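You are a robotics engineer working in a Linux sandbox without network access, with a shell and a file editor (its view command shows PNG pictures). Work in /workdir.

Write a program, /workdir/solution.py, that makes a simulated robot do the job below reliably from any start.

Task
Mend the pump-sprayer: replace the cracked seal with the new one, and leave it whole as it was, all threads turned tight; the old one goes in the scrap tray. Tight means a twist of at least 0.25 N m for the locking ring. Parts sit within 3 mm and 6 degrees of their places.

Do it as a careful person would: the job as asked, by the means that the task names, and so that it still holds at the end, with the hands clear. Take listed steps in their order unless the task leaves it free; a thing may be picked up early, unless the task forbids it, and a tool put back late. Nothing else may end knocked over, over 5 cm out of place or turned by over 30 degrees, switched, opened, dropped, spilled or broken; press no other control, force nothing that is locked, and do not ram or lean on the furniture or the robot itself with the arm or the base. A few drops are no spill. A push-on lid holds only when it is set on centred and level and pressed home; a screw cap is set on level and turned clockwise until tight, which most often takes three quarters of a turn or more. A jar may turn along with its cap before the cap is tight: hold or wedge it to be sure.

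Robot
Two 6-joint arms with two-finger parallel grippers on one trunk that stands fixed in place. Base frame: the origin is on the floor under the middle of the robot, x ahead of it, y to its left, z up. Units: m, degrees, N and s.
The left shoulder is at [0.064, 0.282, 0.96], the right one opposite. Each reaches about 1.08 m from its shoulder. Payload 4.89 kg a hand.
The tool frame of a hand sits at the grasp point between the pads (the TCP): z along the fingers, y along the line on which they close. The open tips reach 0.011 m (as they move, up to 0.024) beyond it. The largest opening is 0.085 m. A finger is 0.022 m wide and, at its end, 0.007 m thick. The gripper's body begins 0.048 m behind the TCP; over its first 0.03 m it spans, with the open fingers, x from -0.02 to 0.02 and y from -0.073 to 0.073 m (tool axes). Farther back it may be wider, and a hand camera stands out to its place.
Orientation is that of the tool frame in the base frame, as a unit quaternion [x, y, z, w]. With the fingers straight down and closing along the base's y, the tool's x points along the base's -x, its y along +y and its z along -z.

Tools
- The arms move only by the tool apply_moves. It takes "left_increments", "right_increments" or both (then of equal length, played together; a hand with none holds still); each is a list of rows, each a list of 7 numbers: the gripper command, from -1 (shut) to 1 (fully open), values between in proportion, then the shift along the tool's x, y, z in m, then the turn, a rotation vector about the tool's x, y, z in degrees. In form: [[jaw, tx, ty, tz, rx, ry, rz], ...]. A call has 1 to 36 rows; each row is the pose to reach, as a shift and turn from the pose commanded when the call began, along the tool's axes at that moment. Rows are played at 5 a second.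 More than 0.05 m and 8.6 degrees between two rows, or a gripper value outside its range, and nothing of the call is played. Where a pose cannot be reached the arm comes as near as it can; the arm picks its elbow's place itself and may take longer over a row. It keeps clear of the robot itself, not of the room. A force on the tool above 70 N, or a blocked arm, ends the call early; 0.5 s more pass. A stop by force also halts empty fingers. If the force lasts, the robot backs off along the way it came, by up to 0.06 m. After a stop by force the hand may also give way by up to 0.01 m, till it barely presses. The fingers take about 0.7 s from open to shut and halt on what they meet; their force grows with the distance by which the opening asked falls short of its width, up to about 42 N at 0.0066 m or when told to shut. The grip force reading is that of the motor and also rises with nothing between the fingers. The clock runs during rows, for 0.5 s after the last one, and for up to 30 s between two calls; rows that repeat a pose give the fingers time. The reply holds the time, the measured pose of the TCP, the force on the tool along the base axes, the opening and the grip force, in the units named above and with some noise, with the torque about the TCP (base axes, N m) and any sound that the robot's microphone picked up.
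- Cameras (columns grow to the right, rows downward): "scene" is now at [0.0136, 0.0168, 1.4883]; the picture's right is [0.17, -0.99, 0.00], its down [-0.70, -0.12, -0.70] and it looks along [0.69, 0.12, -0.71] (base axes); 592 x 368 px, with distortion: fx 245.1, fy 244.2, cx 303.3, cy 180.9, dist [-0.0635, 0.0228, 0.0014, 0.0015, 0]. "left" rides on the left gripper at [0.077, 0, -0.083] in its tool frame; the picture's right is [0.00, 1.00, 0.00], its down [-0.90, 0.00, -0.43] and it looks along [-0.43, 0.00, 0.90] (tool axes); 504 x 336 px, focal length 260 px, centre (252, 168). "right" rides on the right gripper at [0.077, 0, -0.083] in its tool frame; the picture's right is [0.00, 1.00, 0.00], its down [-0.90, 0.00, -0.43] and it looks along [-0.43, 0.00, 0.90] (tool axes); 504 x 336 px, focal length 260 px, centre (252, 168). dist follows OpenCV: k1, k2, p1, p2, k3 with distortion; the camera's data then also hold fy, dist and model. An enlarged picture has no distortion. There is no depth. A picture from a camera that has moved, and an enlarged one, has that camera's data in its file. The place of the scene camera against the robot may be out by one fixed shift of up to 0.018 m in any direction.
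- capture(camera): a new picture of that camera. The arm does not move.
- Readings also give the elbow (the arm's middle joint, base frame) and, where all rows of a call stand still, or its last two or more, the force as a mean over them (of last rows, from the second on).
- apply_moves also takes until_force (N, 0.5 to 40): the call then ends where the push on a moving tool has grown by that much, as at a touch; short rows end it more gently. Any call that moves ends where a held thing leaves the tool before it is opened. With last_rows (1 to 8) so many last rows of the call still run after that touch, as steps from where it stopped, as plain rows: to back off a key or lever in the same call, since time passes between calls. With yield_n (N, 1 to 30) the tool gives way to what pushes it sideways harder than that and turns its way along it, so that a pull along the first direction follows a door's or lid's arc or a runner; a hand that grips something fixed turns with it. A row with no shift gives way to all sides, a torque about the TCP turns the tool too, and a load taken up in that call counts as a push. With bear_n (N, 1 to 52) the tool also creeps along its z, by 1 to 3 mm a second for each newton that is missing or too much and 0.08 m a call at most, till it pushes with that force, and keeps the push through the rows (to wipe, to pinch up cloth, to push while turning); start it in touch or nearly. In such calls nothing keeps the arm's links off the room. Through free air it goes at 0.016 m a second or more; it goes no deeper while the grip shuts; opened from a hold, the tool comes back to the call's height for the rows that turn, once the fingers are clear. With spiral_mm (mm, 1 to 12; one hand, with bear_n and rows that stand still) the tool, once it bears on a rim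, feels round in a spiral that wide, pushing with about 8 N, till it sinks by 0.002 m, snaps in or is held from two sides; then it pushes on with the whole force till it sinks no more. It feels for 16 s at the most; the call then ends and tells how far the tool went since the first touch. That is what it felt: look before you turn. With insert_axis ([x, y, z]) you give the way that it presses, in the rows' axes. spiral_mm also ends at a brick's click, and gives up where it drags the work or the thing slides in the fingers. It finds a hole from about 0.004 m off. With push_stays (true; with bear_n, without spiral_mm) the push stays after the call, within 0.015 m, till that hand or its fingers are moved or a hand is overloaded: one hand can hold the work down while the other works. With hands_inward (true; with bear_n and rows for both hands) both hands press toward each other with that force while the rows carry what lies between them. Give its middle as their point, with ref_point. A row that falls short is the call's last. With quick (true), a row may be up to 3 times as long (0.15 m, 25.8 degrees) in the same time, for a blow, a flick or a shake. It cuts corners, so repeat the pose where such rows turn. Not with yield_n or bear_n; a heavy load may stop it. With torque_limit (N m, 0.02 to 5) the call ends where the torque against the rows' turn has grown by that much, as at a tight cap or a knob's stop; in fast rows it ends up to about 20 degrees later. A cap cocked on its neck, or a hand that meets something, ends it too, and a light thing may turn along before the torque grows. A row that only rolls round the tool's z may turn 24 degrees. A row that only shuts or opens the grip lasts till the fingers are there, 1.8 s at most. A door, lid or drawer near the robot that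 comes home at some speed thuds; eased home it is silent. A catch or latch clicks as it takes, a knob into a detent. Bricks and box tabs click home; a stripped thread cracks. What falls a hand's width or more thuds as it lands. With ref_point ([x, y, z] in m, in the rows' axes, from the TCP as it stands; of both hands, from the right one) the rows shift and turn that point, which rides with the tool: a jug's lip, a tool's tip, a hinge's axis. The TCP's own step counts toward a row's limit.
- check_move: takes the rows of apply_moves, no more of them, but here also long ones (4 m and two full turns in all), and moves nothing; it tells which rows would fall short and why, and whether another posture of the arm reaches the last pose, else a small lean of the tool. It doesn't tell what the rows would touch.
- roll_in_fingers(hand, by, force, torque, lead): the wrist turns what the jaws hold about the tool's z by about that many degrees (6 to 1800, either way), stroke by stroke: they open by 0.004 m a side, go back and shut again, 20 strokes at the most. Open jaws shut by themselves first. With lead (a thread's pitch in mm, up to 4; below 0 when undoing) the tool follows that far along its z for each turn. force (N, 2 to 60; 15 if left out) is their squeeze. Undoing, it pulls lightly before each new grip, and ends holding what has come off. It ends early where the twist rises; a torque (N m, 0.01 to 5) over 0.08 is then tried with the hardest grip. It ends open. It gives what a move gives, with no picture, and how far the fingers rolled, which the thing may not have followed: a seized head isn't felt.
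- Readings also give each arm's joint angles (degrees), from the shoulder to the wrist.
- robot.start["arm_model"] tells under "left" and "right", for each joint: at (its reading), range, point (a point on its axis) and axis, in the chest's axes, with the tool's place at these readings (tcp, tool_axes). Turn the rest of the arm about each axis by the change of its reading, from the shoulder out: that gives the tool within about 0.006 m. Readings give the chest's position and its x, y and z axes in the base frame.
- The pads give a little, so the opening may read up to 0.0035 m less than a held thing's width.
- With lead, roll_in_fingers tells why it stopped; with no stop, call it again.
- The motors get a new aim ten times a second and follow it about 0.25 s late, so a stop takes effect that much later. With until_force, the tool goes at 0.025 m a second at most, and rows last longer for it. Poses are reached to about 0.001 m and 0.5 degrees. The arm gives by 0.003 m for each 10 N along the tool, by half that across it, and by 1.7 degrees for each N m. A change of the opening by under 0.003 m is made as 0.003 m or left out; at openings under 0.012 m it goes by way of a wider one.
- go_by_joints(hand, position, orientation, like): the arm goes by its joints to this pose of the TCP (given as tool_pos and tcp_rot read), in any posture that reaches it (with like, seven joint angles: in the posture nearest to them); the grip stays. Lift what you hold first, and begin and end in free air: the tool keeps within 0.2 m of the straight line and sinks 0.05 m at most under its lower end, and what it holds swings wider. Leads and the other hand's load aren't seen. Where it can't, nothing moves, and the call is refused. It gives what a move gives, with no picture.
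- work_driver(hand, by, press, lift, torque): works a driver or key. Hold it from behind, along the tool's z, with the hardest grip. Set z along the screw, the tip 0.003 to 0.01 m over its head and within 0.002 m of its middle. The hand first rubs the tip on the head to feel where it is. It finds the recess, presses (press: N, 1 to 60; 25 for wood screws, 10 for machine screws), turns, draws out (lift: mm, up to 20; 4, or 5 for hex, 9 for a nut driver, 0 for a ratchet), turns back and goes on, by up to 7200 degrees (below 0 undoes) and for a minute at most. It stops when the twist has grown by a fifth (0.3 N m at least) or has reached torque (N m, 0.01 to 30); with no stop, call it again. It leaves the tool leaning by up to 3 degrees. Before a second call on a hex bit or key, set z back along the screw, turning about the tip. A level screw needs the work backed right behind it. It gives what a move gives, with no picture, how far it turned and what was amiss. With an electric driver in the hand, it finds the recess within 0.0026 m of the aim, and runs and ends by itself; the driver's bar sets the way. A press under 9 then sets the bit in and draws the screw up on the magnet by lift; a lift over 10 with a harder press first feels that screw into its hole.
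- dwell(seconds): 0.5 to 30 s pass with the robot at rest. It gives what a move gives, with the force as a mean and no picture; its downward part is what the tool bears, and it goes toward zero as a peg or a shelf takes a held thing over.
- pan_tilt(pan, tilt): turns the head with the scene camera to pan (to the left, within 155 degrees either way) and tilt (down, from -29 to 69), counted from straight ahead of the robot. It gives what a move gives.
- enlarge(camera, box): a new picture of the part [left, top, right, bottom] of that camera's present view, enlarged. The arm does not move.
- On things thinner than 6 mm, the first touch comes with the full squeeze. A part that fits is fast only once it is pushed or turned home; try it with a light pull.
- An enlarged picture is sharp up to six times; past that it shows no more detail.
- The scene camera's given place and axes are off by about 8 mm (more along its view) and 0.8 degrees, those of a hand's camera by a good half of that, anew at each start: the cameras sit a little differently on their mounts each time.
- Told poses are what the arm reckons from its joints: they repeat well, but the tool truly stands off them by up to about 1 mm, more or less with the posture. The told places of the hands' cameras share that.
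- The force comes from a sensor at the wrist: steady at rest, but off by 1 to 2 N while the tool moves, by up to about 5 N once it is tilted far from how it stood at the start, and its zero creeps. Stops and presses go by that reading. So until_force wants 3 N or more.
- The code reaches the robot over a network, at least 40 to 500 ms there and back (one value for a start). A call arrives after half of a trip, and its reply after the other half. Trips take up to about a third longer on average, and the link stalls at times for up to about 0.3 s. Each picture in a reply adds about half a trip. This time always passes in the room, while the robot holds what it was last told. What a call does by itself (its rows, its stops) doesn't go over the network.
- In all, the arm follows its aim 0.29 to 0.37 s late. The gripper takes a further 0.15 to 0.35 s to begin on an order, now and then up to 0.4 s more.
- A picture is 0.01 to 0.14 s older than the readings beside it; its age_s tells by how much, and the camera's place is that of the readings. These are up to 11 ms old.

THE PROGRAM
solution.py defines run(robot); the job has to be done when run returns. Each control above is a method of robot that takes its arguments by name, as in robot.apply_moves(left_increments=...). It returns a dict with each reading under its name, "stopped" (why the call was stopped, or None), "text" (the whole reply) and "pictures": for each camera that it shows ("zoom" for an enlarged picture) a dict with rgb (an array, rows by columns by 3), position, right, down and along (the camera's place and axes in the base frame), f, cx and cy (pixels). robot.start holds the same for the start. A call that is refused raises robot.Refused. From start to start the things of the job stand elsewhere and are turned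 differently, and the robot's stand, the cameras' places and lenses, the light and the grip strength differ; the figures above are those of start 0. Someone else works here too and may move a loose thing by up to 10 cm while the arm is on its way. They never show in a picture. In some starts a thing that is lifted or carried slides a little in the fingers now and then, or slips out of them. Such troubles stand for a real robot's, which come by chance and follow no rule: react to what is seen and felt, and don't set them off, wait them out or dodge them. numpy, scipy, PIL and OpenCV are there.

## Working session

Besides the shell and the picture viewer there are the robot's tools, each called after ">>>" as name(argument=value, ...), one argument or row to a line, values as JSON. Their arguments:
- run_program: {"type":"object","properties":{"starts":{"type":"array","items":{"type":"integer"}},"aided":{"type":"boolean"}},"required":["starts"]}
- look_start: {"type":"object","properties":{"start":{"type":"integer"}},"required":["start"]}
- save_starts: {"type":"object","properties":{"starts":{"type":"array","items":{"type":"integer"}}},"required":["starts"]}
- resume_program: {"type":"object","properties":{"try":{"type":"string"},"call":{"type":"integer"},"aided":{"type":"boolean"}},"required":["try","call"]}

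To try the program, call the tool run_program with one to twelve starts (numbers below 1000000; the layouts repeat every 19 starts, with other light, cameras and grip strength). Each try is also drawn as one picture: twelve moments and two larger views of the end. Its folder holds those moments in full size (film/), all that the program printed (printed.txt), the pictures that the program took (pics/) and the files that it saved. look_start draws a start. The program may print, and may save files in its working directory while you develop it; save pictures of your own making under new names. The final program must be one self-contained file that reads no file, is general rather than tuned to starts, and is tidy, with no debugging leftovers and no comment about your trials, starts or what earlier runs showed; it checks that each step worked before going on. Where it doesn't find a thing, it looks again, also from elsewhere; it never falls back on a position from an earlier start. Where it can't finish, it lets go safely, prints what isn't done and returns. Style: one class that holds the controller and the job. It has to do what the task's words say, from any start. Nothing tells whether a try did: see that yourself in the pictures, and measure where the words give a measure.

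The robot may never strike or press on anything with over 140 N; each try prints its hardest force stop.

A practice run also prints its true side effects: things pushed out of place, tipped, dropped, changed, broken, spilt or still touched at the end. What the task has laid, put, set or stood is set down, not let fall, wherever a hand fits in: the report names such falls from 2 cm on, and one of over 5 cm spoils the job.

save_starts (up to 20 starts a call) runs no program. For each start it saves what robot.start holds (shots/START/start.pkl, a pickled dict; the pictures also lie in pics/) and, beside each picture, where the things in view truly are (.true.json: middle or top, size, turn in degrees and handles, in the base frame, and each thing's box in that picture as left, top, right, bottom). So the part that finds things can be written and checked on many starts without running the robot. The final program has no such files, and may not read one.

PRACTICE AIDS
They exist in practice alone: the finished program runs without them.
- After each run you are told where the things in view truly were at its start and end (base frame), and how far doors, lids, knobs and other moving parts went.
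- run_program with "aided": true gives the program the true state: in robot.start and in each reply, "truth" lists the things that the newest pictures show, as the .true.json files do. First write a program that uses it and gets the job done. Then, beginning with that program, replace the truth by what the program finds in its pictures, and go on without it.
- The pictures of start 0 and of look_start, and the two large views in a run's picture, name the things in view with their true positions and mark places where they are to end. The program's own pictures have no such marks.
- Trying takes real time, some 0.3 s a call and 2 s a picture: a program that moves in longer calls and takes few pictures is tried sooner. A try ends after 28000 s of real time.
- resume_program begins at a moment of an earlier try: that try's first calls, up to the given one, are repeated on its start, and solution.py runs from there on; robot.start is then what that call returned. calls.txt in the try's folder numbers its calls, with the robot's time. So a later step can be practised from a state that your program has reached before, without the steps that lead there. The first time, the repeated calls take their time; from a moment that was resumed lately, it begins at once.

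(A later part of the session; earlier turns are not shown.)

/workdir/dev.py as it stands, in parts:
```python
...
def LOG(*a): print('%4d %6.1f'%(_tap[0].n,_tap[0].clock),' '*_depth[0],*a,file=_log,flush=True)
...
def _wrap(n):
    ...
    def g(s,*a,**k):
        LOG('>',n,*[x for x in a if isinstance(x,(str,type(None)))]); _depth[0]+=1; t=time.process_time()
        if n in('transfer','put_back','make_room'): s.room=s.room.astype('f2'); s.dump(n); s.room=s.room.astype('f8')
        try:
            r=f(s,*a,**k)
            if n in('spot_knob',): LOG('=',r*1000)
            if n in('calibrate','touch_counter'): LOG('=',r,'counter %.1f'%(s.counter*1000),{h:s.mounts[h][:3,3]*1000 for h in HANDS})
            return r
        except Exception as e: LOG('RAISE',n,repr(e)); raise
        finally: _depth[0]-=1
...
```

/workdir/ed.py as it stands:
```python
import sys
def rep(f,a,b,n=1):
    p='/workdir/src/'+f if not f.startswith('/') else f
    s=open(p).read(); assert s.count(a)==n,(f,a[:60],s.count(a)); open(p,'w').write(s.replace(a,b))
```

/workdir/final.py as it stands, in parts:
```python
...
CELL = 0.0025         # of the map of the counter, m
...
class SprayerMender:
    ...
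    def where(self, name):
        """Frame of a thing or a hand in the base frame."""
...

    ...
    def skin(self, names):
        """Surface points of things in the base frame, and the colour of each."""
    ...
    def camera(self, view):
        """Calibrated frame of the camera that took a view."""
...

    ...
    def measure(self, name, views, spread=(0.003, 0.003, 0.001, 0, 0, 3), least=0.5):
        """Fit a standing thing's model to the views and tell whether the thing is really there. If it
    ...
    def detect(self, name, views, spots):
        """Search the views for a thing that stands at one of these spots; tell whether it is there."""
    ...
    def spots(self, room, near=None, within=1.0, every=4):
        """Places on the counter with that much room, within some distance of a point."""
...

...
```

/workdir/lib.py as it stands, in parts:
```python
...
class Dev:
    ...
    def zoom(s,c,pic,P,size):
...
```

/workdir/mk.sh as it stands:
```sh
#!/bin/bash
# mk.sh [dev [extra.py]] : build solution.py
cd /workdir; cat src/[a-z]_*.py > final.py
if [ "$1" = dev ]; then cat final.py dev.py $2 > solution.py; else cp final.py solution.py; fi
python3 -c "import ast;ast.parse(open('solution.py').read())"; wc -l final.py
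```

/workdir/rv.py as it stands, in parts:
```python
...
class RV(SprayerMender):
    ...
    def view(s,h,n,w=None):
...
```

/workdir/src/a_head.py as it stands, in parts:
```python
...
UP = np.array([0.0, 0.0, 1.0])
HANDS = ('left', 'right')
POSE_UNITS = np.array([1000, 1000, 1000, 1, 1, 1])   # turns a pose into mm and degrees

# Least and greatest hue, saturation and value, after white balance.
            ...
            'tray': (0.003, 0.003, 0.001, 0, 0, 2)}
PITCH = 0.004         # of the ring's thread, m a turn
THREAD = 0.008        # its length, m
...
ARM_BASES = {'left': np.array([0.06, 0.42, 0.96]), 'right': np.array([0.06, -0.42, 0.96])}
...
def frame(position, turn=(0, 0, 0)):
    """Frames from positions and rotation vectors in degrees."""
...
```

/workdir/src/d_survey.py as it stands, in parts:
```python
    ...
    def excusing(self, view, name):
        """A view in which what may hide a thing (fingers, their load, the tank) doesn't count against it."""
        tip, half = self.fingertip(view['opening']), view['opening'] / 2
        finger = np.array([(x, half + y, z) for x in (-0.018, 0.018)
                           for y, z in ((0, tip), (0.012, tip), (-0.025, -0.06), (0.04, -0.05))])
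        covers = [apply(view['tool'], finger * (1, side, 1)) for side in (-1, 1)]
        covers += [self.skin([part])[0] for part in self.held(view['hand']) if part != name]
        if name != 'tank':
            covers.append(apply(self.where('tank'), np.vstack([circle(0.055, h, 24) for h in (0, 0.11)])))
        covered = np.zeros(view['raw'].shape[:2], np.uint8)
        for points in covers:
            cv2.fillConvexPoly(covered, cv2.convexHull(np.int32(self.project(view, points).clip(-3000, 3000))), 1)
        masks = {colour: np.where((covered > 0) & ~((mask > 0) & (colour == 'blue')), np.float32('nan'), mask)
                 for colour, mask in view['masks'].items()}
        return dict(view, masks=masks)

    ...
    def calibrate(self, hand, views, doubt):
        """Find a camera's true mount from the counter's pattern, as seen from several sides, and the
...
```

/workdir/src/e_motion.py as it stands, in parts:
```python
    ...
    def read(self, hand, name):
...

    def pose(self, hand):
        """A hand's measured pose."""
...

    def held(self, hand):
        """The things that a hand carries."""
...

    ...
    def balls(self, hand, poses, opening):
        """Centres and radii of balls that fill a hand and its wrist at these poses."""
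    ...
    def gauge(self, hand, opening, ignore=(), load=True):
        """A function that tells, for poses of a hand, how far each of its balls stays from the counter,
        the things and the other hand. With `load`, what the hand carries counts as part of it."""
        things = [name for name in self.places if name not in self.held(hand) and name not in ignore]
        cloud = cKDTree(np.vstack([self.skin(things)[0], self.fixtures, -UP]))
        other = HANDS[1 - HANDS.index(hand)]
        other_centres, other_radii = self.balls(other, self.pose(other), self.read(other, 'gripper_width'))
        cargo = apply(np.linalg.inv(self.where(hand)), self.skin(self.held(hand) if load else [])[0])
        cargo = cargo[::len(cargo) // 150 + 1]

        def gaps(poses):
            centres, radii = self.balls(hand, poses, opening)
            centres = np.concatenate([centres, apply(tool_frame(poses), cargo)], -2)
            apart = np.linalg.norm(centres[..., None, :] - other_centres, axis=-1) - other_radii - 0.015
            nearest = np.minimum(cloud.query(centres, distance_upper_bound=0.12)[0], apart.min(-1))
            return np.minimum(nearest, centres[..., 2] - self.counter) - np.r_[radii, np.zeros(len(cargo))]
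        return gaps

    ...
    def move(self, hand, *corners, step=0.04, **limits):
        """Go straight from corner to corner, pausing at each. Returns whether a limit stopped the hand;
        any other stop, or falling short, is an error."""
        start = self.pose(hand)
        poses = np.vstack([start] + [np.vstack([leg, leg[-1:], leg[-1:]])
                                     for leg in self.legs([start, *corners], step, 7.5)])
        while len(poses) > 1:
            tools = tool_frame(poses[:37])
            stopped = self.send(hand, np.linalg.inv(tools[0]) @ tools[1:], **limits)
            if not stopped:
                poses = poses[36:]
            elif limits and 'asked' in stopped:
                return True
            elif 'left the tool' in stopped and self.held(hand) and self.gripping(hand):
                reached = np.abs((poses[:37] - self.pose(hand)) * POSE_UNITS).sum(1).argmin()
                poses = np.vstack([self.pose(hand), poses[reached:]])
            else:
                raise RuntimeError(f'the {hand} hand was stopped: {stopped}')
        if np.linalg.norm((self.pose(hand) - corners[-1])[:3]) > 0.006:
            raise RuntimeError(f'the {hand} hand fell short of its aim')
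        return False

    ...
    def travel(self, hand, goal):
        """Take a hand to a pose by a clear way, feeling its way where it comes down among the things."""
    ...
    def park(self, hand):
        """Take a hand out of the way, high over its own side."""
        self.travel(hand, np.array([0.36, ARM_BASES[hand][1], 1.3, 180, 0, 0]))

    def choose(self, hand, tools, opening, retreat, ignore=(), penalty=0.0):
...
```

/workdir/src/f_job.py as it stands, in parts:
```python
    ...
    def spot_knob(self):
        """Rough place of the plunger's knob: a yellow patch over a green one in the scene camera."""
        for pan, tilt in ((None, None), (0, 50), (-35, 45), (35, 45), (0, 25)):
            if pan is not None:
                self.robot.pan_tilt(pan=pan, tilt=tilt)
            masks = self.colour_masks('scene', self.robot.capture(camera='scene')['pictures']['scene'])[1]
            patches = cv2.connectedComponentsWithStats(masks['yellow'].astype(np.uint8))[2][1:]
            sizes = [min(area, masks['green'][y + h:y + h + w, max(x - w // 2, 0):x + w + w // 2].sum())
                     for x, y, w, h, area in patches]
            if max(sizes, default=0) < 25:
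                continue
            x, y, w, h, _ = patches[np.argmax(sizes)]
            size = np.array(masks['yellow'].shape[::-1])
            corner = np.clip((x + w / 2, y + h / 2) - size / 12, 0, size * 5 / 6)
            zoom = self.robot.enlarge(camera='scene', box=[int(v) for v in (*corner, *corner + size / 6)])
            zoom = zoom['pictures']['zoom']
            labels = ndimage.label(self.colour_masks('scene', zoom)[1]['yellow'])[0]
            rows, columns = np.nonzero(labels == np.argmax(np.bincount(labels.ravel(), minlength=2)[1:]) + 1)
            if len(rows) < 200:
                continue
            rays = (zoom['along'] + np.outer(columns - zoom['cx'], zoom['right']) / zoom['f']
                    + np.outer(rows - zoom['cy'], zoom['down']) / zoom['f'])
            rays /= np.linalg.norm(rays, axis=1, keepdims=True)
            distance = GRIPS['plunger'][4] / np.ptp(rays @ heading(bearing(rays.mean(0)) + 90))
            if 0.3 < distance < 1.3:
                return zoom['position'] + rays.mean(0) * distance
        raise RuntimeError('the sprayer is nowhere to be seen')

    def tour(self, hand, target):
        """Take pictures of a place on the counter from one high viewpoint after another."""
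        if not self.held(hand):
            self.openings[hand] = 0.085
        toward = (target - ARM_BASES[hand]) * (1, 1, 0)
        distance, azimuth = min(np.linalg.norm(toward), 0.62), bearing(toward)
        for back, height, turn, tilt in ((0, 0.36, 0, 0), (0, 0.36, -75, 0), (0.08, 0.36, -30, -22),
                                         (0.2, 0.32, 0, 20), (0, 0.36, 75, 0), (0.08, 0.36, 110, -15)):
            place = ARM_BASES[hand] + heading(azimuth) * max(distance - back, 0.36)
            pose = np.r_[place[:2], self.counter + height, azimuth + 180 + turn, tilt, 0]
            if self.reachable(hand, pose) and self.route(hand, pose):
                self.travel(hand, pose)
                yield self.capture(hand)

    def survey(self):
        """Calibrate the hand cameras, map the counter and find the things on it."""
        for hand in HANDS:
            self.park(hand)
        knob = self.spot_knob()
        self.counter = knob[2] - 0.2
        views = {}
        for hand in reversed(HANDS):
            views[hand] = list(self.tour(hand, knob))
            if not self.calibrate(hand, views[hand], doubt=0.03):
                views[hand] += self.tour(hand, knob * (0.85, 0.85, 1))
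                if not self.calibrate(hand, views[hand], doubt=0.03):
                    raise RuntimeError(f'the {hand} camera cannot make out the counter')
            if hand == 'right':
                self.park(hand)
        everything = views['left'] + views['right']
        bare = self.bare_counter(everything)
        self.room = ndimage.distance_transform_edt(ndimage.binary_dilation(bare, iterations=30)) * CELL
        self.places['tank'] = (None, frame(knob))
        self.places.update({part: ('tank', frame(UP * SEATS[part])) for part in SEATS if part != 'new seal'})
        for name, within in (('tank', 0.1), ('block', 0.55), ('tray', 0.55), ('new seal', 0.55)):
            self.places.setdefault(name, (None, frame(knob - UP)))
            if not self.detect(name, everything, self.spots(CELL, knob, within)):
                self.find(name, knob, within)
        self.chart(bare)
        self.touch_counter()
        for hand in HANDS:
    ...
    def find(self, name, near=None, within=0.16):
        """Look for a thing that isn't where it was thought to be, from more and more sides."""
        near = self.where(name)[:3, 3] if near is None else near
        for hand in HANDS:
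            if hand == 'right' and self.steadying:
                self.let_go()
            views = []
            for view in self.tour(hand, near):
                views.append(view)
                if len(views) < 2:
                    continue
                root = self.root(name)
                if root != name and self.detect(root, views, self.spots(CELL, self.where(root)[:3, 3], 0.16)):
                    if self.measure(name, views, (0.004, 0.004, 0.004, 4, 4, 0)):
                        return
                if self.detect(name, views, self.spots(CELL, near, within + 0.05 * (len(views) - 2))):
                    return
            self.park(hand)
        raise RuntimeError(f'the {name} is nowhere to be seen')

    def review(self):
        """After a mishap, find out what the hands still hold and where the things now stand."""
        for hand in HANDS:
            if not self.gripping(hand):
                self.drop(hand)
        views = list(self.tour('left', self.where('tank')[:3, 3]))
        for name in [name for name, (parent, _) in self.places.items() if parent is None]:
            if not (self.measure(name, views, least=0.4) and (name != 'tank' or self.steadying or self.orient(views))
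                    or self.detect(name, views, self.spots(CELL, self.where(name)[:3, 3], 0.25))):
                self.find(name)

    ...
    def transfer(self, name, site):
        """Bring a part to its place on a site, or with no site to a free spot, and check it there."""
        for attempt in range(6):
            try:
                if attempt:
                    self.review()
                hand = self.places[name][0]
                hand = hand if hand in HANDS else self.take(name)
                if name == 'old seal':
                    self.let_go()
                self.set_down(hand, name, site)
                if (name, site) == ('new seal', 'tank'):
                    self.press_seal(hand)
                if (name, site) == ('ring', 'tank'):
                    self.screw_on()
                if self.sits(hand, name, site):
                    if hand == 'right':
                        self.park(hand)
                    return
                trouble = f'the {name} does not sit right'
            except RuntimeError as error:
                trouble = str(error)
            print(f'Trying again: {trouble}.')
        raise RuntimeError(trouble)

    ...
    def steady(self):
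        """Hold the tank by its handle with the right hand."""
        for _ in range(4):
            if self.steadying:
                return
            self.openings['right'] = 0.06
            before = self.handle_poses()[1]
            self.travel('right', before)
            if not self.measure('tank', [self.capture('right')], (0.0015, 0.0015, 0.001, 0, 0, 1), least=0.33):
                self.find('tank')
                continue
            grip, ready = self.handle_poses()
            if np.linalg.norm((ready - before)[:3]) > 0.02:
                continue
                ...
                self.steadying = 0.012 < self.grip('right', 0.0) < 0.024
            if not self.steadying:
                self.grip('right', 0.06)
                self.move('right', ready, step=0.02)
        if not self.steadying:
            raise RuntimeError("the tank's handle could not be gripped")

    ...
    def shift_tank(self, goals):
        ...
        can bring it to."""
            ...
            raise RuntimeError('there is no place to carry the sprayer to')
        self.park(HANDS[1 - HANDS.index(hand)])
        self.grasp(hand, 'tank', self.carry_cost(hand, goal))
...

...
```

```bash
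cd /workdir; cat > tmp/p.py <<'EOF'
from ed import rep
rep('e_motion.py','''        start = self.pose(hand)
        poses = np.vstack([start] + [np.vstack([leg, leg[-1:], leg[-1:]])
                                     for leg in self.legs([start, *corners], step, 7.5)])
''','''        start = self.pose(hand)
        soft = any(name.endswith('seal') for name in self.held(hand))     # rubber is held lightly
        legs = self.legs([start, *corners], *((min(step, 0.012), 4) if soft else (step, 7.5)))
        poses = np.vstack([start] + [np.vstack([leg, leg[-1:], leg[-1:]]) for leg in legs])
''')
rep('e_motion.py','''        self.travel(hand, np.array([0.36, ARM_BASES[hand][1], 1.3, 180, 0, 0]))
''','''        goal = np.array([0.36, ARM_BASES[hand][1], 1.3, 180, 0, 0])
        if np.abs((self.pose(hand) - goal) * POSE_UNITS).max() > 3:
            self.travel(hand, goal)
''')
rep('e_motion.py','''        other = HANDS[1 - HANDS.index(hand)]
        other_centres, other_radii = self.balls(other, self.pose(other), self.read(other, 'gripper_width'))
''','''        other = OTHER[hand]
        other_centres, other_radii = self.balls(other, self.pose(other), self.read(other, 'gripper_width'))
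''')
rep('a_head.py','''HANDS = ('left', 'right')
''','''HANDS = ('left', 'right')
OTHER = {'left': 'right', 'right': 'left'}
''')
rep('f_job.py','self.park(HANDS[1 - HANDS.index(hand)])','self.park(OTHER[hand])')
rep('f_job.py','''        """Rough place of the plunger's knob: a yellow patch over a green one in the scene camera."""''',
'''        """The scene camera's place and, judged by its size, that of the plunger's knob: a yellow patch
        over a green one."""''')
rep('f_job.py',"return zoom['position'] + rays.mean(0) * distance","return zoom['position'], zoom['position'] + rays.mean(0) * distance")
rep('f_job.py','''        if not self.held(hand):
            self.openings[hand] = 0.085
        toward =''','''        if not self.steadying:
            self.park(OTHER[hand])
        if not self.held(hand):
            self.openings[hand] = 0.085
        toward =''')
rep('f_job.py','''        knob = self.spot_knob()
        self.counter = knob[2] - 0.2
        views = {}
        for hand in reversed(HANDS):
            views[hand] = list(self.tour(hand, knob))
            if not self.calibrate(hand, views[hand], doubt=0.03):
                views[hand] += self.tour(hand, knob * (0.85, 0.85, 1))
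                if not self.calibrate(hand, views[hand], doubt=0.03):
                    raise RuntimeError(f'the {hand} camera cannot make out the counter')
            if hand == 'right':
                self.park(hand)
''','''        eye, knob = self.spot_knob()
        self.counter = knob[2] - KNOB
        views = {hand: [] for hand in HANDS}
        for hand in reversed(HANDS):
            for nearer in (1, 1, 0.85):
                aim = knob * (nearer, nearer, 1)
                views[hand] += self.tour(hand, aim)
                calibrated = self.calibrate(hand, views[hand], doubt=0.03)
                knob = eye + (knob - eye) * (self.counter + KNOB - eye[2]) / (knob - eye)[2]
                if calibrated and np.linalg.norm(knob - aim) < 0.12:
                    break
            if not calibrated:
                raise RuntimeError(f'the {hand} camera cannot make out the counter')
''')
rep('f_job.py',"self.places['tank'] = (None, frame(knob))","self.places['tank'] = (None, frame(knob - UP * KNOB))")
rep('a_head.py',"PITCH = 0.004 ","KNOB = 0.202          # height of the plunger's knob on the whole sprayer, m\nPITCH = 0.004 ")
rep('f_job.py','''                    return
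            self.park(hand)
        raise RuntimeError(f'the {name} is nowhere to be seen')''','''                    return
        raise RuntimeError(f'the {name} is nowhere to be seen')''')
rep('d_survey.py','''        covered = np.zeros(view['raw'].shape[:2], np.uint8)
''','''        if name == 'old seal':
            covers.append(self.skin(['block'])[0])
        covered = np.zeros(view['raw'].shape[:2], np.uint8)
''')
rep('d_survey.py','''"""A view in which what may hide a thing (fingers, their load, the tank) doesn't count against it."""''',
'''"""A view without what may hide a thing or pass for it: the fingers, their load, the tank, the block."""''')
rep('/workdir/dev.py',"LOG('=',r*1000)","LOG('=',r[1]*1000)")
EOF
PYTHONPATH=. python3 tmp/p.py; ./mk.sh dev
```

```text
1438 final.py
```

```bash
cd /workdir; cat > tmp/p.py <<'EOF'
from ed import rep
rep('f_job.py','''            views = []
            for view in self.tour(hand, near):
                views.append(view)
                if len(views) < 2:
                    continue
                root = self.root(name)
                if root != name and self.detect(root, views, self.spots(CELL, self.where(root)[:3, 3], 0.16)):
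                    if self.measure(name, views, (0.004, 0.004, 0.004, 4, 4, 0)):
                        return
                if self.detect(name, views, self.spots(CELL, near, within + 0.05 * (len(views) - 2))):
                    return
        raise RuntimeError(f'the {name} is nowhere to be seen')
''','''            views = []
            for view in self.tour(hand, near):
                views.append(view)
                if len(views) > 1 and self.recognise(name, views, near, within + 0.05 * (len(views) - 2)):
                    self.park(hand)
                    return
        raise RuntimeError(f'the {name} is nowhere to be seen')

    def recognise(self, name, views, near, within):
        """Search views for a thing, first on what it rode on and then on the counter."""
        root = self.root(name)
        if (root != name and self.detect(root, views, self.spots(CELL, self.where(root)[:3, 3], 0.16))
                and self.measure(name, views, (0.004, 0.004, 0.004, 4, 4, 0))):
            return True
        return self.detect(name, views, self.spots(CELL, near, within))
''')
rep('f_job.py','''        views = list(self.tour('left', self.where('tank')[:3, 3]))
''','''        views = list(self.tour('left', self.where('tank')[:3, 3]))
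        self.park('left')
''')
EOF
PYTHONPATH=. python3 tmp/p.py; ./mk.sh dev
```

```text
1442 final.py
```

>>> run_program(
  starts=[204,194,193,202,205,209,221,222,224,227],
  aided=true,
)

```text
start 204: the program ran to its end; ended at 764 s after 282 calls; force stops 0; side effects: none; picture: runs/034_start204/film.png
truly, at the start (base frame, m): pump sprayer tank middle [0.575, -0.014, 0.985], turned -99.0 degrees; new seal middle [0.444, -0.168, 0.917], turned 112.0 degrees; pump barrel middle [0.576, -0.01, 1.036], turned -98.0 degrees; pump plunger middle [0.576, -0.01, 1.069], turned -99.0 degrees; locking ring middle [0.576, -0.01, 1.061], turned -99.0 degrees; scrap top [0.454, 0.216, 0.914], turned -106.0 degrees; scrap tray middle [0.454, 0.216, 0.922], turned -106.0 degrees
truly, at the end (base frame, m): pump sprayer tank middle [0.577, -0.016, 0.985], turned -99.0 degrees; pump barrel middle [0.577, -0.012, 1.036], turned 173.0 degrees; pump plunger middle [0.578, -0.012, 1.069], turned -98.0 degrees; locking ring middle [0.578, -0.012, 1.061], turned -2.0 degrees; cracked seal middle [0.455, 0.215, 0.921], turned -91.0 degrees; scrap top [0.454, 0.216, 0.914], turned -106.0 degrees; scrap tray middle [0.454, 0.216, 0.922], turned -106.0 degrees
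truly, parts that move: sink unit cupboard door turns from 0 (shut) to 94 (open) degrees: 0 at the start, 0 to 0 on the way, 0 at the end
The sprayer has its new seal and is whole again; the old seal is in the tray.

start 194: the program did not end by itself; ended at 108 s after 33 calls; force stops 0; side effects: none; picture: runs/034_start194/film.png
truly, at the start (base frame, m): pump sprayer tank middle [0.731, -0.029, 0.985], turned -24.0 degrees; new seal middle [0.703, -0.101, 0.917], turned 157.0 degrees; pump barrel middle [0.728, -0.028, 1.036], turned -24.0 degrees; pump plunger middle [0.728, -0.028, 1.069], turned -24.0 degrees; locking ring middle [0.728, -0.028, 1.061], turned -24.0 degrees; scrap top [0.506, -0.071, 0.914], turned -48.0 degrees; scrap tray middle [0.506, -0.071, 0.922], turned -48.0 degrees; parts block middle [0.532, 0.151, 0.935], turned -45.0 degrees
truly, at the end (base frame, m): pump sprayer tank middle [0.731, -0.029, 0.985], turned -24.0 degrees; new seal middle [0.703, -0.101, 0.917], turned 157.0 degrees; pump barrel middle [0.728, -0.028, 1.036], turned -24.0 degrees; pump plunger middle [0.728, -0.028, 1.069], turned -24.0 degrees; locking ring middle [0.728, -0.028, 1.061], turned -24.0 degrees; scrap top [0.506, -0.071, 0.914], turned -48.0 degrees; parts block middle [0.532, 0.151, 0.935], turned -45.0 degrees; scrap tray middle [0.506, -0.071, 0.922], turned -48.0 degrees; leaflet middle [0.813, 0.199, 1.043], turned -45.0 degrees

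start 193: the program ran to its end; ended at 241 s after 73 calls; force stops 0; side effects: none; picture: runs/034_start193/film.png
truly, at the start (base frame, m): pump sprayer tank middle [0.624, -0.054, 0.985], turned 14.0 degrees; new seal middle [0.649, -0.105, 0.92], turned 150.0 degrees; pump barrel middle [0.621, -0.055, 1.036], turned 14.0 degrees; pump plunger middle [0.62, -0.054, 1.069], turned 17.0 degrees; locking ring middle [0.621, -0.055, 1.061], turned 14.0 degrees; scrap top [0.4, 0.054, 0.914], turned -28.0 degrees; parts block middle [0.497, 0.186, 0.935], turned -45.0 degrees; scrap tray middle [0.4, 0.054, 0.922], turned -28.0 degrees; leaflet middle [0.793, 0.217, 1.043], turned -45.0 degrees
truly, at the end (base frame, m): pump sprayer tank middle [0.621, -0.053, 0.985], turned 15.0 degrees; new seal middle [0.646, -0.105, 0.921], turned 150.0 degrees; pump barrel middle [0.617, -0.054, 1.036], turned 15.0 degrees; pump plunger middle [0.616, -0.054, 1.069], turned 17.0 degrees; locking ring middle [0.617, -0.054, 1.061], turned 15.0 degrees; scrap top [0.4, 0.054, 0.914], turned -28.0 degrees
Stopped: the new seal is stuck in the tank's wall, so the sprayer is left unopened. Not done: plunger to the block, ring to the counter, barrel to the block, old seal to the tray, new seal to the tank, barrel to the tank, ring to the tank, plunger to the tank.

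start 202: the program did not end by itself; ended at 64 s after 29 calls; force stops 0; side effects: none; picture: runs/034_start202/film.png
truly, at the start (base frame, m): pump sprayer tank middle [0.776, -0.062, 0.985], turned -97.0 degrees; new seal middle [0.648, -0.076, 0.917], turned 110.0 degrees; pump barrel middle [0.777, -0.059, 1.036], turned -96.0 degrees; pump plunger middle [0.777, -0.059, 1.069], turned -97.0 degrees; locking ring middle [0.777, -0.059, 1.061], turned -97.0 degrees; scrap top [0.524, 0.033, 0.914], turned -48.0 degrees; scrap tray middle [0.524, 0.033, 0.922], turned -48.0 degrees
truly, at the end (base frame, m): pump sprayer tank middle [0.776, -0.062, 0.985], turned -97.0 degrees; new seal middle [0.648, -0.076, 0.917], turned 110.0 degrees; pump barrel middle [0.777, -0.059, 1.036], turned -96.0 degrees; pump plunger middle [0.777, -0.059, 1.069], turned -97.0 degrees; locking ring middle [0.777, -0.059, 1.061], turned -97.0 degrees; scrap top [0.524, 0.033, 0.914], turned -48.0 degrees; scrap tray middle [0.524, 0.033, 0.922], turned -48.0 degrees; parts block middle [0.568, 0.257, 0.935], turned -45.0 degrees; leaflet middle [0.828, 0.266, 1.043], turned -44.0 degrees

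start 205: the program ran to its end; ended at 861 s after 293 calls; force stops 0; side effects: none; picture: runs/034_start205/film.png
truly, at the start (base frame, m): pump sprayer tank middle [0.691, 0.024, 0.985], turned 10.0 degrees; new seal middle [0.703, -0.077, 0.917], turned 143.0 degrees; pump barrel middle [0.687, 0.023, 1.036], turned 10.0 degrees; pump plunger middle [0.687, 0.023, 1.069], turned 10.0 degrees; locking ring middle [0.687, 0.023, 1.061], turned 10.0 degrees; scrap top [0.448, 0.046, 0.914], turned -44.0 degrees; scrap tray middle [0.448, 0.046, 0.922], turned -44.0 degrees; parts block middle [0.568, 0.186, 0.935], turned -45.0 degrees
truly, at the end (base frame, m): pump sprayer tank middle [0.69, 0.022, 0.985], turned 9.0 degrees; pump barrel middle [0.686, 0.022, 1.036], turned -75.0 degrees; pump plunger middle [0.686, 0.022, 1.069], turned 14.0 degrees; locking ring middle [0.686, 0.021, 1.061], turned 105.0 degrees; cracked seal middle [0.448, 0.044, 0.921], turned -104.0 degrees; scrap top [0.448, 0.046, 0.914], turned -44.0 degrees
truly, parts that move: sink unit cupboard door turns from 0 (shut) to 94 (open) degrees: 0 at the start, 0 to 0 on the way, 0 at the end
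The sprayer has its new seal and is whole again; the old seal is in the tray.

start 209: the program ran to its end; ended at 1000 s after 313 calls; force stops 0; side effects: none; picture: runs/034_start209/film.png
truly, at the start (base frame, m): pump sprayer tank middle [0.627, 0.055, 0.985], turned -60.0 degrees; new seal middle [0.535, 0.038, 0.917], turned 116.0 degrees; pump barrel middle [0.625, 0.058, 1.036], turned -60.0 degrees; pump plunger middle [0.625, 0.058, 1.069], turned -60.0 degrees; locking ring middle [0.625, 0.058, 1.061], turned -60.0 degrees; scrap top [0.411, 0.131, 0.914], turned -67.0 degrees; parts block middle [0.497, 0.257, 0.935], turned -45.0 degrees; scrap tray middle [0.411, 0.131, 0.922], turned -67.0 degrees; leaflet middle [0.766, 0.321, 1.043], turned -41.0 degrees
truly, at the end (base frame, m): pump sprayer tank middle [0.671, 0.061, 0.985], turned -74.0 degrees; new seal middle [0.535, 0.038, 0.917], turned 116.0 degrees; pump barrel middle [0.517, 0.277, 0.967], turned -45.0 degrees; pump plunger middle [0.478, 0.236, 0.964], turned -78.0 degrees; locking ring middle [0.594, -0.055, 0.925], turned -90.0 degrees; cracked seal middle [0.964, -0.248, 0.92], turned 52.0 degrees; scrap top [0.411, 0.131, 0.914], turned -67.0 degrees; parts block middle [0.497, 0.257, 0.935], turned -45.0 degrees
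truly, parts that move: sink unit cupboard door turns from 0 (shut) to 94 (open) degrees: 0 at the start, 0 to 0 on the way, 0 at the end
Trying again: the barrel does not go into its place.
Trying again: the old seal is nowhere to be seen.
Trying again: the left hand cannot get at the old seal.
Trying again: the right hand cannot get at the old seal.
Trying again: the right hand cannot get at the old seal.
Trying again: the right hand cannot get at the old seal.
Trying again: the right hand cannot get at the old seal.
Stopped: the right hand cannot get at the old seal. Not done: old seal to the tray, new seal to the tank, barrel to the tank, ring to the tank, plunger to the tank.

start 221: the program ran to its end; ended at 814 s after 288 calls; force stops 0; side effects: none; picture: runs/034_start221/film.png
truly, at the start (base frame, m): pump sprayer tank middle [0.776, -0.062, 0.985], turned -97.0 degrees; new seal middle [0.648, -0.076, 0.917], turned 110.0 degrees; pump barrel middle [0.777, -0.059, 1.036], turned -96.0 degrees; pump plunger middle [0.777, -0.059, 1.069], turned -97.0 degrees; locking ring middle [0.777, -0.059, 1.061], turned -97.0 degrees; scrap top [0.524, 0.033, 0.914], turned -48.0 degrees; parts block middle [0.568, 0.257, 0.935], turned -45.0 degrees; scrap tray middle [0.524, 0.033, 0.922], turned -48.0 degrees
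truly, at the end (base frame, m): pump sprayer tank middle [0.778, -0.062, 0.985], turned -98.0 degrees; pump barrel middle [0.777, -0.059, 1.036], turned -70.0 degrees; pump plunger middle [0.777, -0.059, 1.069], turned -98.0 degrees; locking ring middle [0.778, -0.059, 1.061], turned -111.0 degrees; cracked seal middle [0.525, 0.033, 0.921], turned -93.0 degrees; scrap top [0.524, 0.033, 0.914], turned -48.0 degrees
truly, parts that move: sink unit cupboard door turns from 0 (shut) to 94 (open) degrees: 0 at the start, 0 to 0 on the way, 0 at the end
The sprayer has its new seal and is whole again; the old seal is in the tray.

start 222: the program ran to its end; ended at 850 s after 312 calls; force stops 0; side effects: none; picture: runs/034_start222/film.png
truly, at the start (base frame, m): pump sprayer tank middle [0.82, -0.142, 0.985], turned -29.0 degrees; new seal middle [0.74, -0.132, 0.917], turned 127.0 degrees; pump barrel middle [0.816, -0.14, 1.036], turned -29.0 degrees; pump plunger middle [0.816, -0.14, 1.069], turned -29.0 degrees; locking ring middle [0.816, -0.14, 1.061], turned -29.0 degrees; scrap top [0.652, 0.066, 0.914], turned -44.0 degrees; parts block middle [0.603, 0.151, 0.935], turned -45.0 degrees; scrap tray middle [0.652, 0.066, 0.922], turned -44.0 degrees
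truly, at the end (base frame, m): pump sprayer tank middle [0.816, -0.144, 0.985], turned -28.0 degrees; pump barrel middle [0.813, -0.141, 1.036], turned -29.0 degrees; pump plunger middle [0.813, -0.141, 1.069], turned -27.0 degrees; locking ring middle [0.813, -0.142, 1.061], turned 10.0 degrees; cracked seal middle [0.652, 0.066, 0.921], turned -89.0 degrees; scrap top [0.652, 0.066, 0.914], turned -44.0 degrees
truly, parts that move: sink unit cupboard door turns from 0 (shut) to 94 (open) degrees: 0 at the start, 0 to 0 on the way, 0 at the end
Trying again: there is no clear way for the left hand.
The sprayer has its new seal and is whole again; the old seal is in the tray.

start 224: the program ran to its end; ended at 1003 s after 361 calls; force stops 0; side effects: none; picture: runs/034_start224/film.png
truly, at the start (base frame, m): pump sprayer tank middle [0.691, 0.024, 0.985], turned 10.0 degrees; new seal middle [0.703, -0.077, 0.917], turned 143.0 degrees; pump barrel middle [0.687, 0.023, 1.036], turned 10.0 degrees; pump plunger middle [0.687, 0.023, 1.069], turned 10.0 degrees; locking ring middle [0.687, 0.023, 1.061], turned 10.0 degrees; scrap top [0.448, 0.046, 0.914], turned -44.0 degrees; parts block middle [0.568, 0.186, 0.935], turned -45.0 degrees; scrap tray middle [0.448, 0.046, 0.922], turned -44.0 degrees; leaflet middle [0.861, 0.204, 1.043], turned -43.0 degrees
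truly, at the end (base frame, m): pump sprayer tank middle [0.69, 0.026, 0.985], turned 10.0 degrees; pump barrel middle [0.686, 0.026, 1.036], turned -54.0 degrees; pump plunger middle [0.686, 0.026, 1.069], turned 10.0 degrees; locking ring middle [0.686, 0.025, 1.061], turned 75.0 degrees; cracked seal middle [0.448, 0.044, 0.921], turned -104.0 degrees; scrap top [0.448, 0.046, 0.914], turned -44.0 degrees
truly, parts that move: sink unit cupboard door turns from 0 (shut) to 94 (open) degrees: 0 at the start, 0 to 0 on the way, 0 at the end
Trying again: the plunger sticks.
Trying again: the new seal does not sit right.
The sprayer has its new seal and is whole again; the old seal is in the tray.

start 227: the program ran to its end; ended at 789 s after 283 calls; force stops 0; side effects: none; picture: runs/034_start227/film.png
truly, at the start (base frame, m): pump sprayer tank middle [0.669, -0.018, 0.985], turned -79.0 degrees; new seal middle [0.53, -0.143, 0.917], turned 132.0 degrees; pump barrel middle [0.668, -0.014, 1.036], turned -79.0 degrees; pump plunger middle [0.668, -0.014, 1.069], turned -79.0 degrees; locking ring middle [0.668, -0.014, 1.061], turned -79.0 degrees; scrap top [0.358, 0.098, 0.914], turned -20.0 degrees; parts block middle [0.462, 0.221, 0.935], turned -45.0 degrees; scrap tray middle [0.358, 0.098, 0.922], turned -20.0 degrees; leaflet middle [0.717, 0.257, 1.043], turned -43.0 degrees
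truly, at the end (base frame, m): pump sprayer tank middle [0.645, -0.015, 0.985], turned -81.0 degrees; pump barrel middle [0.644, -0.011, 1.036], turned -128.0 degrees; pump plunger middle [0.644, -0.011, 1.069], turned -83.0 degrees; locking ring middle [0.644, -0.011, 1.061], turned 16.0 degrees; cracked seal middle [0.358, 0.098, 0.921], turned -96.0 degrees; scrap top [0.358, 0.097, 0.914], turned -20.0 degrees; parts block middle [0.462, 0.221, 0.935], turned -45.0 degrees
truly, parts that move: sink unit cupboard door turns from 0 (shut) to 94 (open) degrees: 0 at the start, 0 to 0 on the way, 0 at the end
The sprayer has its new seal and is whole again; the old seal is in the tray.
```

```bash
cd /workdir; for s in 194 202; do echo == $s; tail -5 runs/034_start$s/log.txt | cut -c1-200; cat runs/034_start$s/printed.txt | tail -10; tail -2 runs/034_start$s/calls.txt; ls runs/034_start$s; done; free -m; nproc
```

```text
== 194
  33  107.9    = None counter 909.8 {'left': array([-0.1, -0.4, -3.6]), 'right': array([-0.4, -1.4,  4.4])}
  33  107.9   > calibrate left
  33  107.9    = True counter 909.8 {'left': array([-0.2, -1.1, -3.3]), 'right': array([-0.4, -1.4,  4.4])}
  33  107.9   > calibrate right
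  33  107.9    = True counter 909.8 {'left': array([-0.2, -1.1, -3.3]), 'right': array([-0.5, -2. ,  5. ])}
32 106.5 s apply_moves
33 107.9 s apply_moves
calls.txt
film
film.png
log.txt
m029_block.jpg
m029_newseal.jpg
m029_tank.jpg
m029_tray.jpg
pics
printed.txt
solution.py
== 202
  25   55.5   travel left [ 574.2   73.6 1271.5  221.     0.     0. ]
  27   60.5   travel left [ 507.9  118.3 1271.5  256.   -15.     0. ]
  29   63.7   > calibrate left
  29   63.7    = True counter 910.5 {'left': array([-0.3, -2. ,  4.9]), 'right': array([ 4.2, -2.9, -7.4])}
  29   63.7   > detect tank
28 63.7 s apply_moves
29 64.0 s capture
calls.txt
film
film.png
log.txt
pics
printed.txt
solution.py
               total        used        free      shared  buff/cache   available
Mem:            3984         365        3527          13         316        3619
Swap:              0           0           0
2
```

```bash
cd /workdir; grep -nE "RAISE|!!|FAIL" runs/034_start209/log.txt | cut -c1-230 | head -30;  grep -nE "RAISE|!!|FAIL" runs/034_start22[24]/log.txt | cut -c1-230 | head -30
```

```text
145: 122  354.9    measure tank on None: FAIL e0.34 c-1.00 at [671.2  65.1 909. ] lean 0.0 moved [0. 0. 0.] err [-0.9 -0.2 -1. ] truetilt 0 yawerr 0.7  
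146: 122  354.9    measure old seal on tank: FAIL e0.10 c-1.00 at [ 671.2   65.1 1053. ] lean 0.0 moved [0. 0. 0.] err [-25.8  -0.9 -35. ] truetilt 1 rel [  0.   0. 144.] 
149: 124  356.8     measure tank on None: FAIL e0.32 c-1.00 at [671.2  65.1 909. ] lean 0.0 moved [0. 0. 0.] err [ 0.1 -0.2 -1. ] truetilt 0 yawerr 0.7  
152: 125  361.9         !! apply_moves ['heard: thud']
158: 131  381.0     measure tank on None: FAIL e0.28 c-1.00 at [671.3  64.7 910.1] lean 0.0 moved [0. 0. 0.] err [ 0.1 -0.7  0.1] truetilt 0 yawerr -0.4  
166: 138  404.0     measure tank on None: FAIL e0.32 c-1.00 at [671.2  64.6 910.3] lean 0.0 moved [0. 0. 0.] err [ 0.  -0.8  0.3] truetilt 0 yawerr -0.2  
174: 145  427.4     measure tank on None: FAIL e0.31 c-1.00 at [671.1  64.5 910.2] lean 0.0 moved [0. 0. 0.] err [-0.1 -0.9  0.2] truetilt 0 yawerr -0.3  
182: 152  450.7     measure tank on None: FAIL e0.32 c-1.00 at [671.1  64.5 910.1] lean 0.0 moved [0. 0. 0.] err [-0.  -0.9  0.1] truetilt 0 yawerr -0.2  
189: 157  466.9     RAISE set_down RuntimeError('the barrel does not go into its place')
190: 157  466.9    RAISE take RuntimeError('the barrel does not go into its place')
222: 183  525.1     measure old seal on tank: FAIL e0.01 c-1.00 at [ 670.4   64.3 1056.1] lean 0.0 moved [0. 0. 0.]  rel [  0.   0. 144.] 
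228: 187  534.5      measure old seal on tank: FAIL e0.00 c-1.00 at [ 670.6   64.3 1054.1] lean 0.0 moved [0. 0. 0.] err [-293.4  312.3  141.1] truetilt 10 rel [  0.   0. 144.] 
230: 187  534.5       measure old seal on None: FAIL e0.47 c-1.00 at [607.  -17.9 909.6] lean 0.0 moved [0. 0. 0.] err [-357.   230.1   -3.4] truetilt 10  
231: 187  534.5       measure old seal on None: FAIL e0.22 c-1.00 at [827.2  84.9 909.6] lean 0.0 moved [0. 0. 0.] err [-136.8  332.9   -3.4] truetilt 10  
232: 187  534.5       measure old seal on None: FAIL e0.17 c-1.00 at [795.4 103.9 909.6] lean 0.0 moved [0. 0. 0.] err [-168.6  351.9   -3.4] truetilt 10  
236: 189  541.6      measure old seal on tank: FAIL e0.00 c-1.00 at [ 670.5   64.2 1054.3] lean 0.0 moved [0. 0. 0.] err [-293.5  312.2  141.3] truetilt 10 rel [  0.   0. 144.] 
238: 189  541.6       measure old seal on None: FAIL e0.42 c-1.00 at [606.8 -17.1 909.6] lean 0.0 moved [0. 0. 0.] err [-357.2  230.9   -3.4] truetilt 10  
239: 189  541.6       measure old seal on None: FAIL e0.22 c-1.00 at [829.6  84.8 909.6] lean 0.0 moved [0. 0. 0.] err [-134.4  332.8   -3.4] truetilt 10  
240: 189  541.6       measure old seal on None: FAIL e0.26 c-1.00 at [636.4 -20.7 909.6] lean 0.0 moved [0. 0. 0.] err [-327.6  227.3   -3.4] truetilt 10  
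244: 191  552.0      measure old seal on tank: FAIL e0.00 c-1.00 at [ 670.5   64.2 1054. ] lean 0.0 moved [0. 0. 0.] err [-293.5  312.2  141. ] truetilt 10 rel [  0.   0. 144.] 
246: 191  552.0       measure old seal on None: FAIL e0.22 c-1.00 at [633.2 -14.9 909.6] lean 0.0 moved [0. 0. 0.] err [-330.8  233.1   -3.4] truetilt 10  
247: 191  552.0       measure old seal on None: FAIL e0.22 c-1.00 at [792.7 103.7 909.6] lean 0.0 moved [0. 0. 0.] err [-171.3  351.7   -3.4] truetilt 10  
248: 191  552.0       measure old seal on None: FAIL e0.35 c-1.00 at [591.  -26.3 909.6] lean 0.0 moved [0. 0. 0.] err [-373.   221.7   -3.4] truetilt 10  
252: 193  562.5      measure old seal on tank: FAIL e0.00 c-1.00 at [ 670.7   64.  1053.9] lean 0.0 moved [0. 0. 0.] err [-293.3  312.   140.9] truetilt 10 rel [  0.   0. 144.] 
254: 193  562.5       measure old seal on None: FAIL e0.28 c-1.00 at [637.2 -17.1 909.6] lean 0.0 moved [0. 0. 0.] err [-326.8  230.9   -3.4] truetilt 10  
255: 193  562.5       measure old seal on None: FAIL e0.18 c-1.00 at [795.  103.  909.6] lean 0.0 moved [0. 0. 0.] err [-169.   351.    -3.4] truetilt 10  
256: 193  562.5       measure old seal on None: FAIL e0.21 c-1.00 at [826.3  81.2 909.6] lean 0.0 moved [0. 0. 0.] err [-137.7  329.2   -3.4] truetilt 10  
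260: 195  573.9      measure old seal on tank: FAIL e0.00 c-1.00 at [ 670.7   63.8 1054. ] lean 0.0 moved [0. 0. 0.]  rel [  0.   0. 144.] 
262: 195  573.9       measure old seal on None: FAIL e0.25 c-1.00 at [636.8 -15.4 909.6] lean 0.0 moved [0. 0. 0.]   
263: 195  573.9       measure old seal on None: FAIL e0.17 c-1.00 at [795.3 102.9 909.6] lean 0.0 moved [0. 0. 0.]   
runs/034_start222/log.txt:261: 223  594.5       !! apply_moves ['the left tool went since the first touch: [0.0009, 0.0012, -0.0075]', 'stopped in row 3 (left hand): it sank and bears again, or is held from two sides; the commande
runs/034_start222/log.txt:342: 294  796.6     RAISE grasp RuntimeError('there is no clear way for the left hand')
runs/034_start222/log.txt:343: 294  796.6    RAISE shift_tank RuntimeError('there is no clear way for the left hand')
runs/034_start224/log.txt:77:  62  210.1    RAISE take RuntimeError('the plunger sticks')
runs/034_start224/log.txt:229: 191  544.0        !! apply_moves ['heard: thud']
runs/034_start224/log.txt:232: 193  545.8    measure tank on None: FAIL e0.25 c-1.00 at [657.   67.1 911.6] lean 0.0 moved [0. 0. 0.] err [38.8 73.8  1.6] truetilt 0 yawerr -0.2  
runs/034_start224/log.txt:233: 193  545.8    measure new seal on tank: FAIL e0.00 c-1.00 at [ 657.2   66.9 1048.7] lean 0.4 moved [0. 0. 0.] err [-71.8  11.8 138.7] truetilt 0 rel [  0.2   0.3 137.1] 
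runs/034_start224/log.txt:237: 199  558.3   measure tank on None: FAIL e0.27 c-1.00 at [657.   67.1 911.6] lean 0.0 moved [0. 0. 0.] err [38.8 73.8  1.6] truetilt 0 yawerr -0.2  
runs/034_start224/log.txt:238: 199  558.3   measure new seal on tank: FAIL e0.00 c-1.00 at [ 657.2   66.9 1048.7] lean 0.4 moved [0. 0. 0.] err [-71.8  11.8 138.7] truetilt 0 rel [  0.2   0.3 137.1] 
runs/034_start224/log.txt:247: 212  586.1    measure tank on None: FAIL e0.29 c-1.00 at [657.   67.1 911.6] lean 0.0 moved [0. 0. 0.] err [38.8 73.8  1.6] truetilt 0 yawerr -0.2  
runs/034_start224/log.txt:264: 221  632.6     measure new seal on tank: FAIL e0.00 c-1.00 at [ 618.2   -6.5 1047.6] lean 0.4 moved [0. 0. 0.] err [-110.8  -61.6  137.6] truetilt 0 rel [  0.2   0.3 137.1] 
runs/034_start224/log.txt:270: 225  642.1      measure new seal on tank: FAIL e0.00 c-1.00 at [ 618.8   -7.2 1048.4] lean 0.4 moved [0. 0. 0.] err [-110.2  -62.3  138.4] truetilt 0 rel [  0.2   0.3 137.1] 
runs/034_start224/log.txt:337: 283  788.2       !! apply_moves ['the left tool went since the first touch: [0.0009, 0.0, -0.008]', 'stopped in row 3 (left hand): it sank and bears again, or is held from two sides; the commanded po
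```

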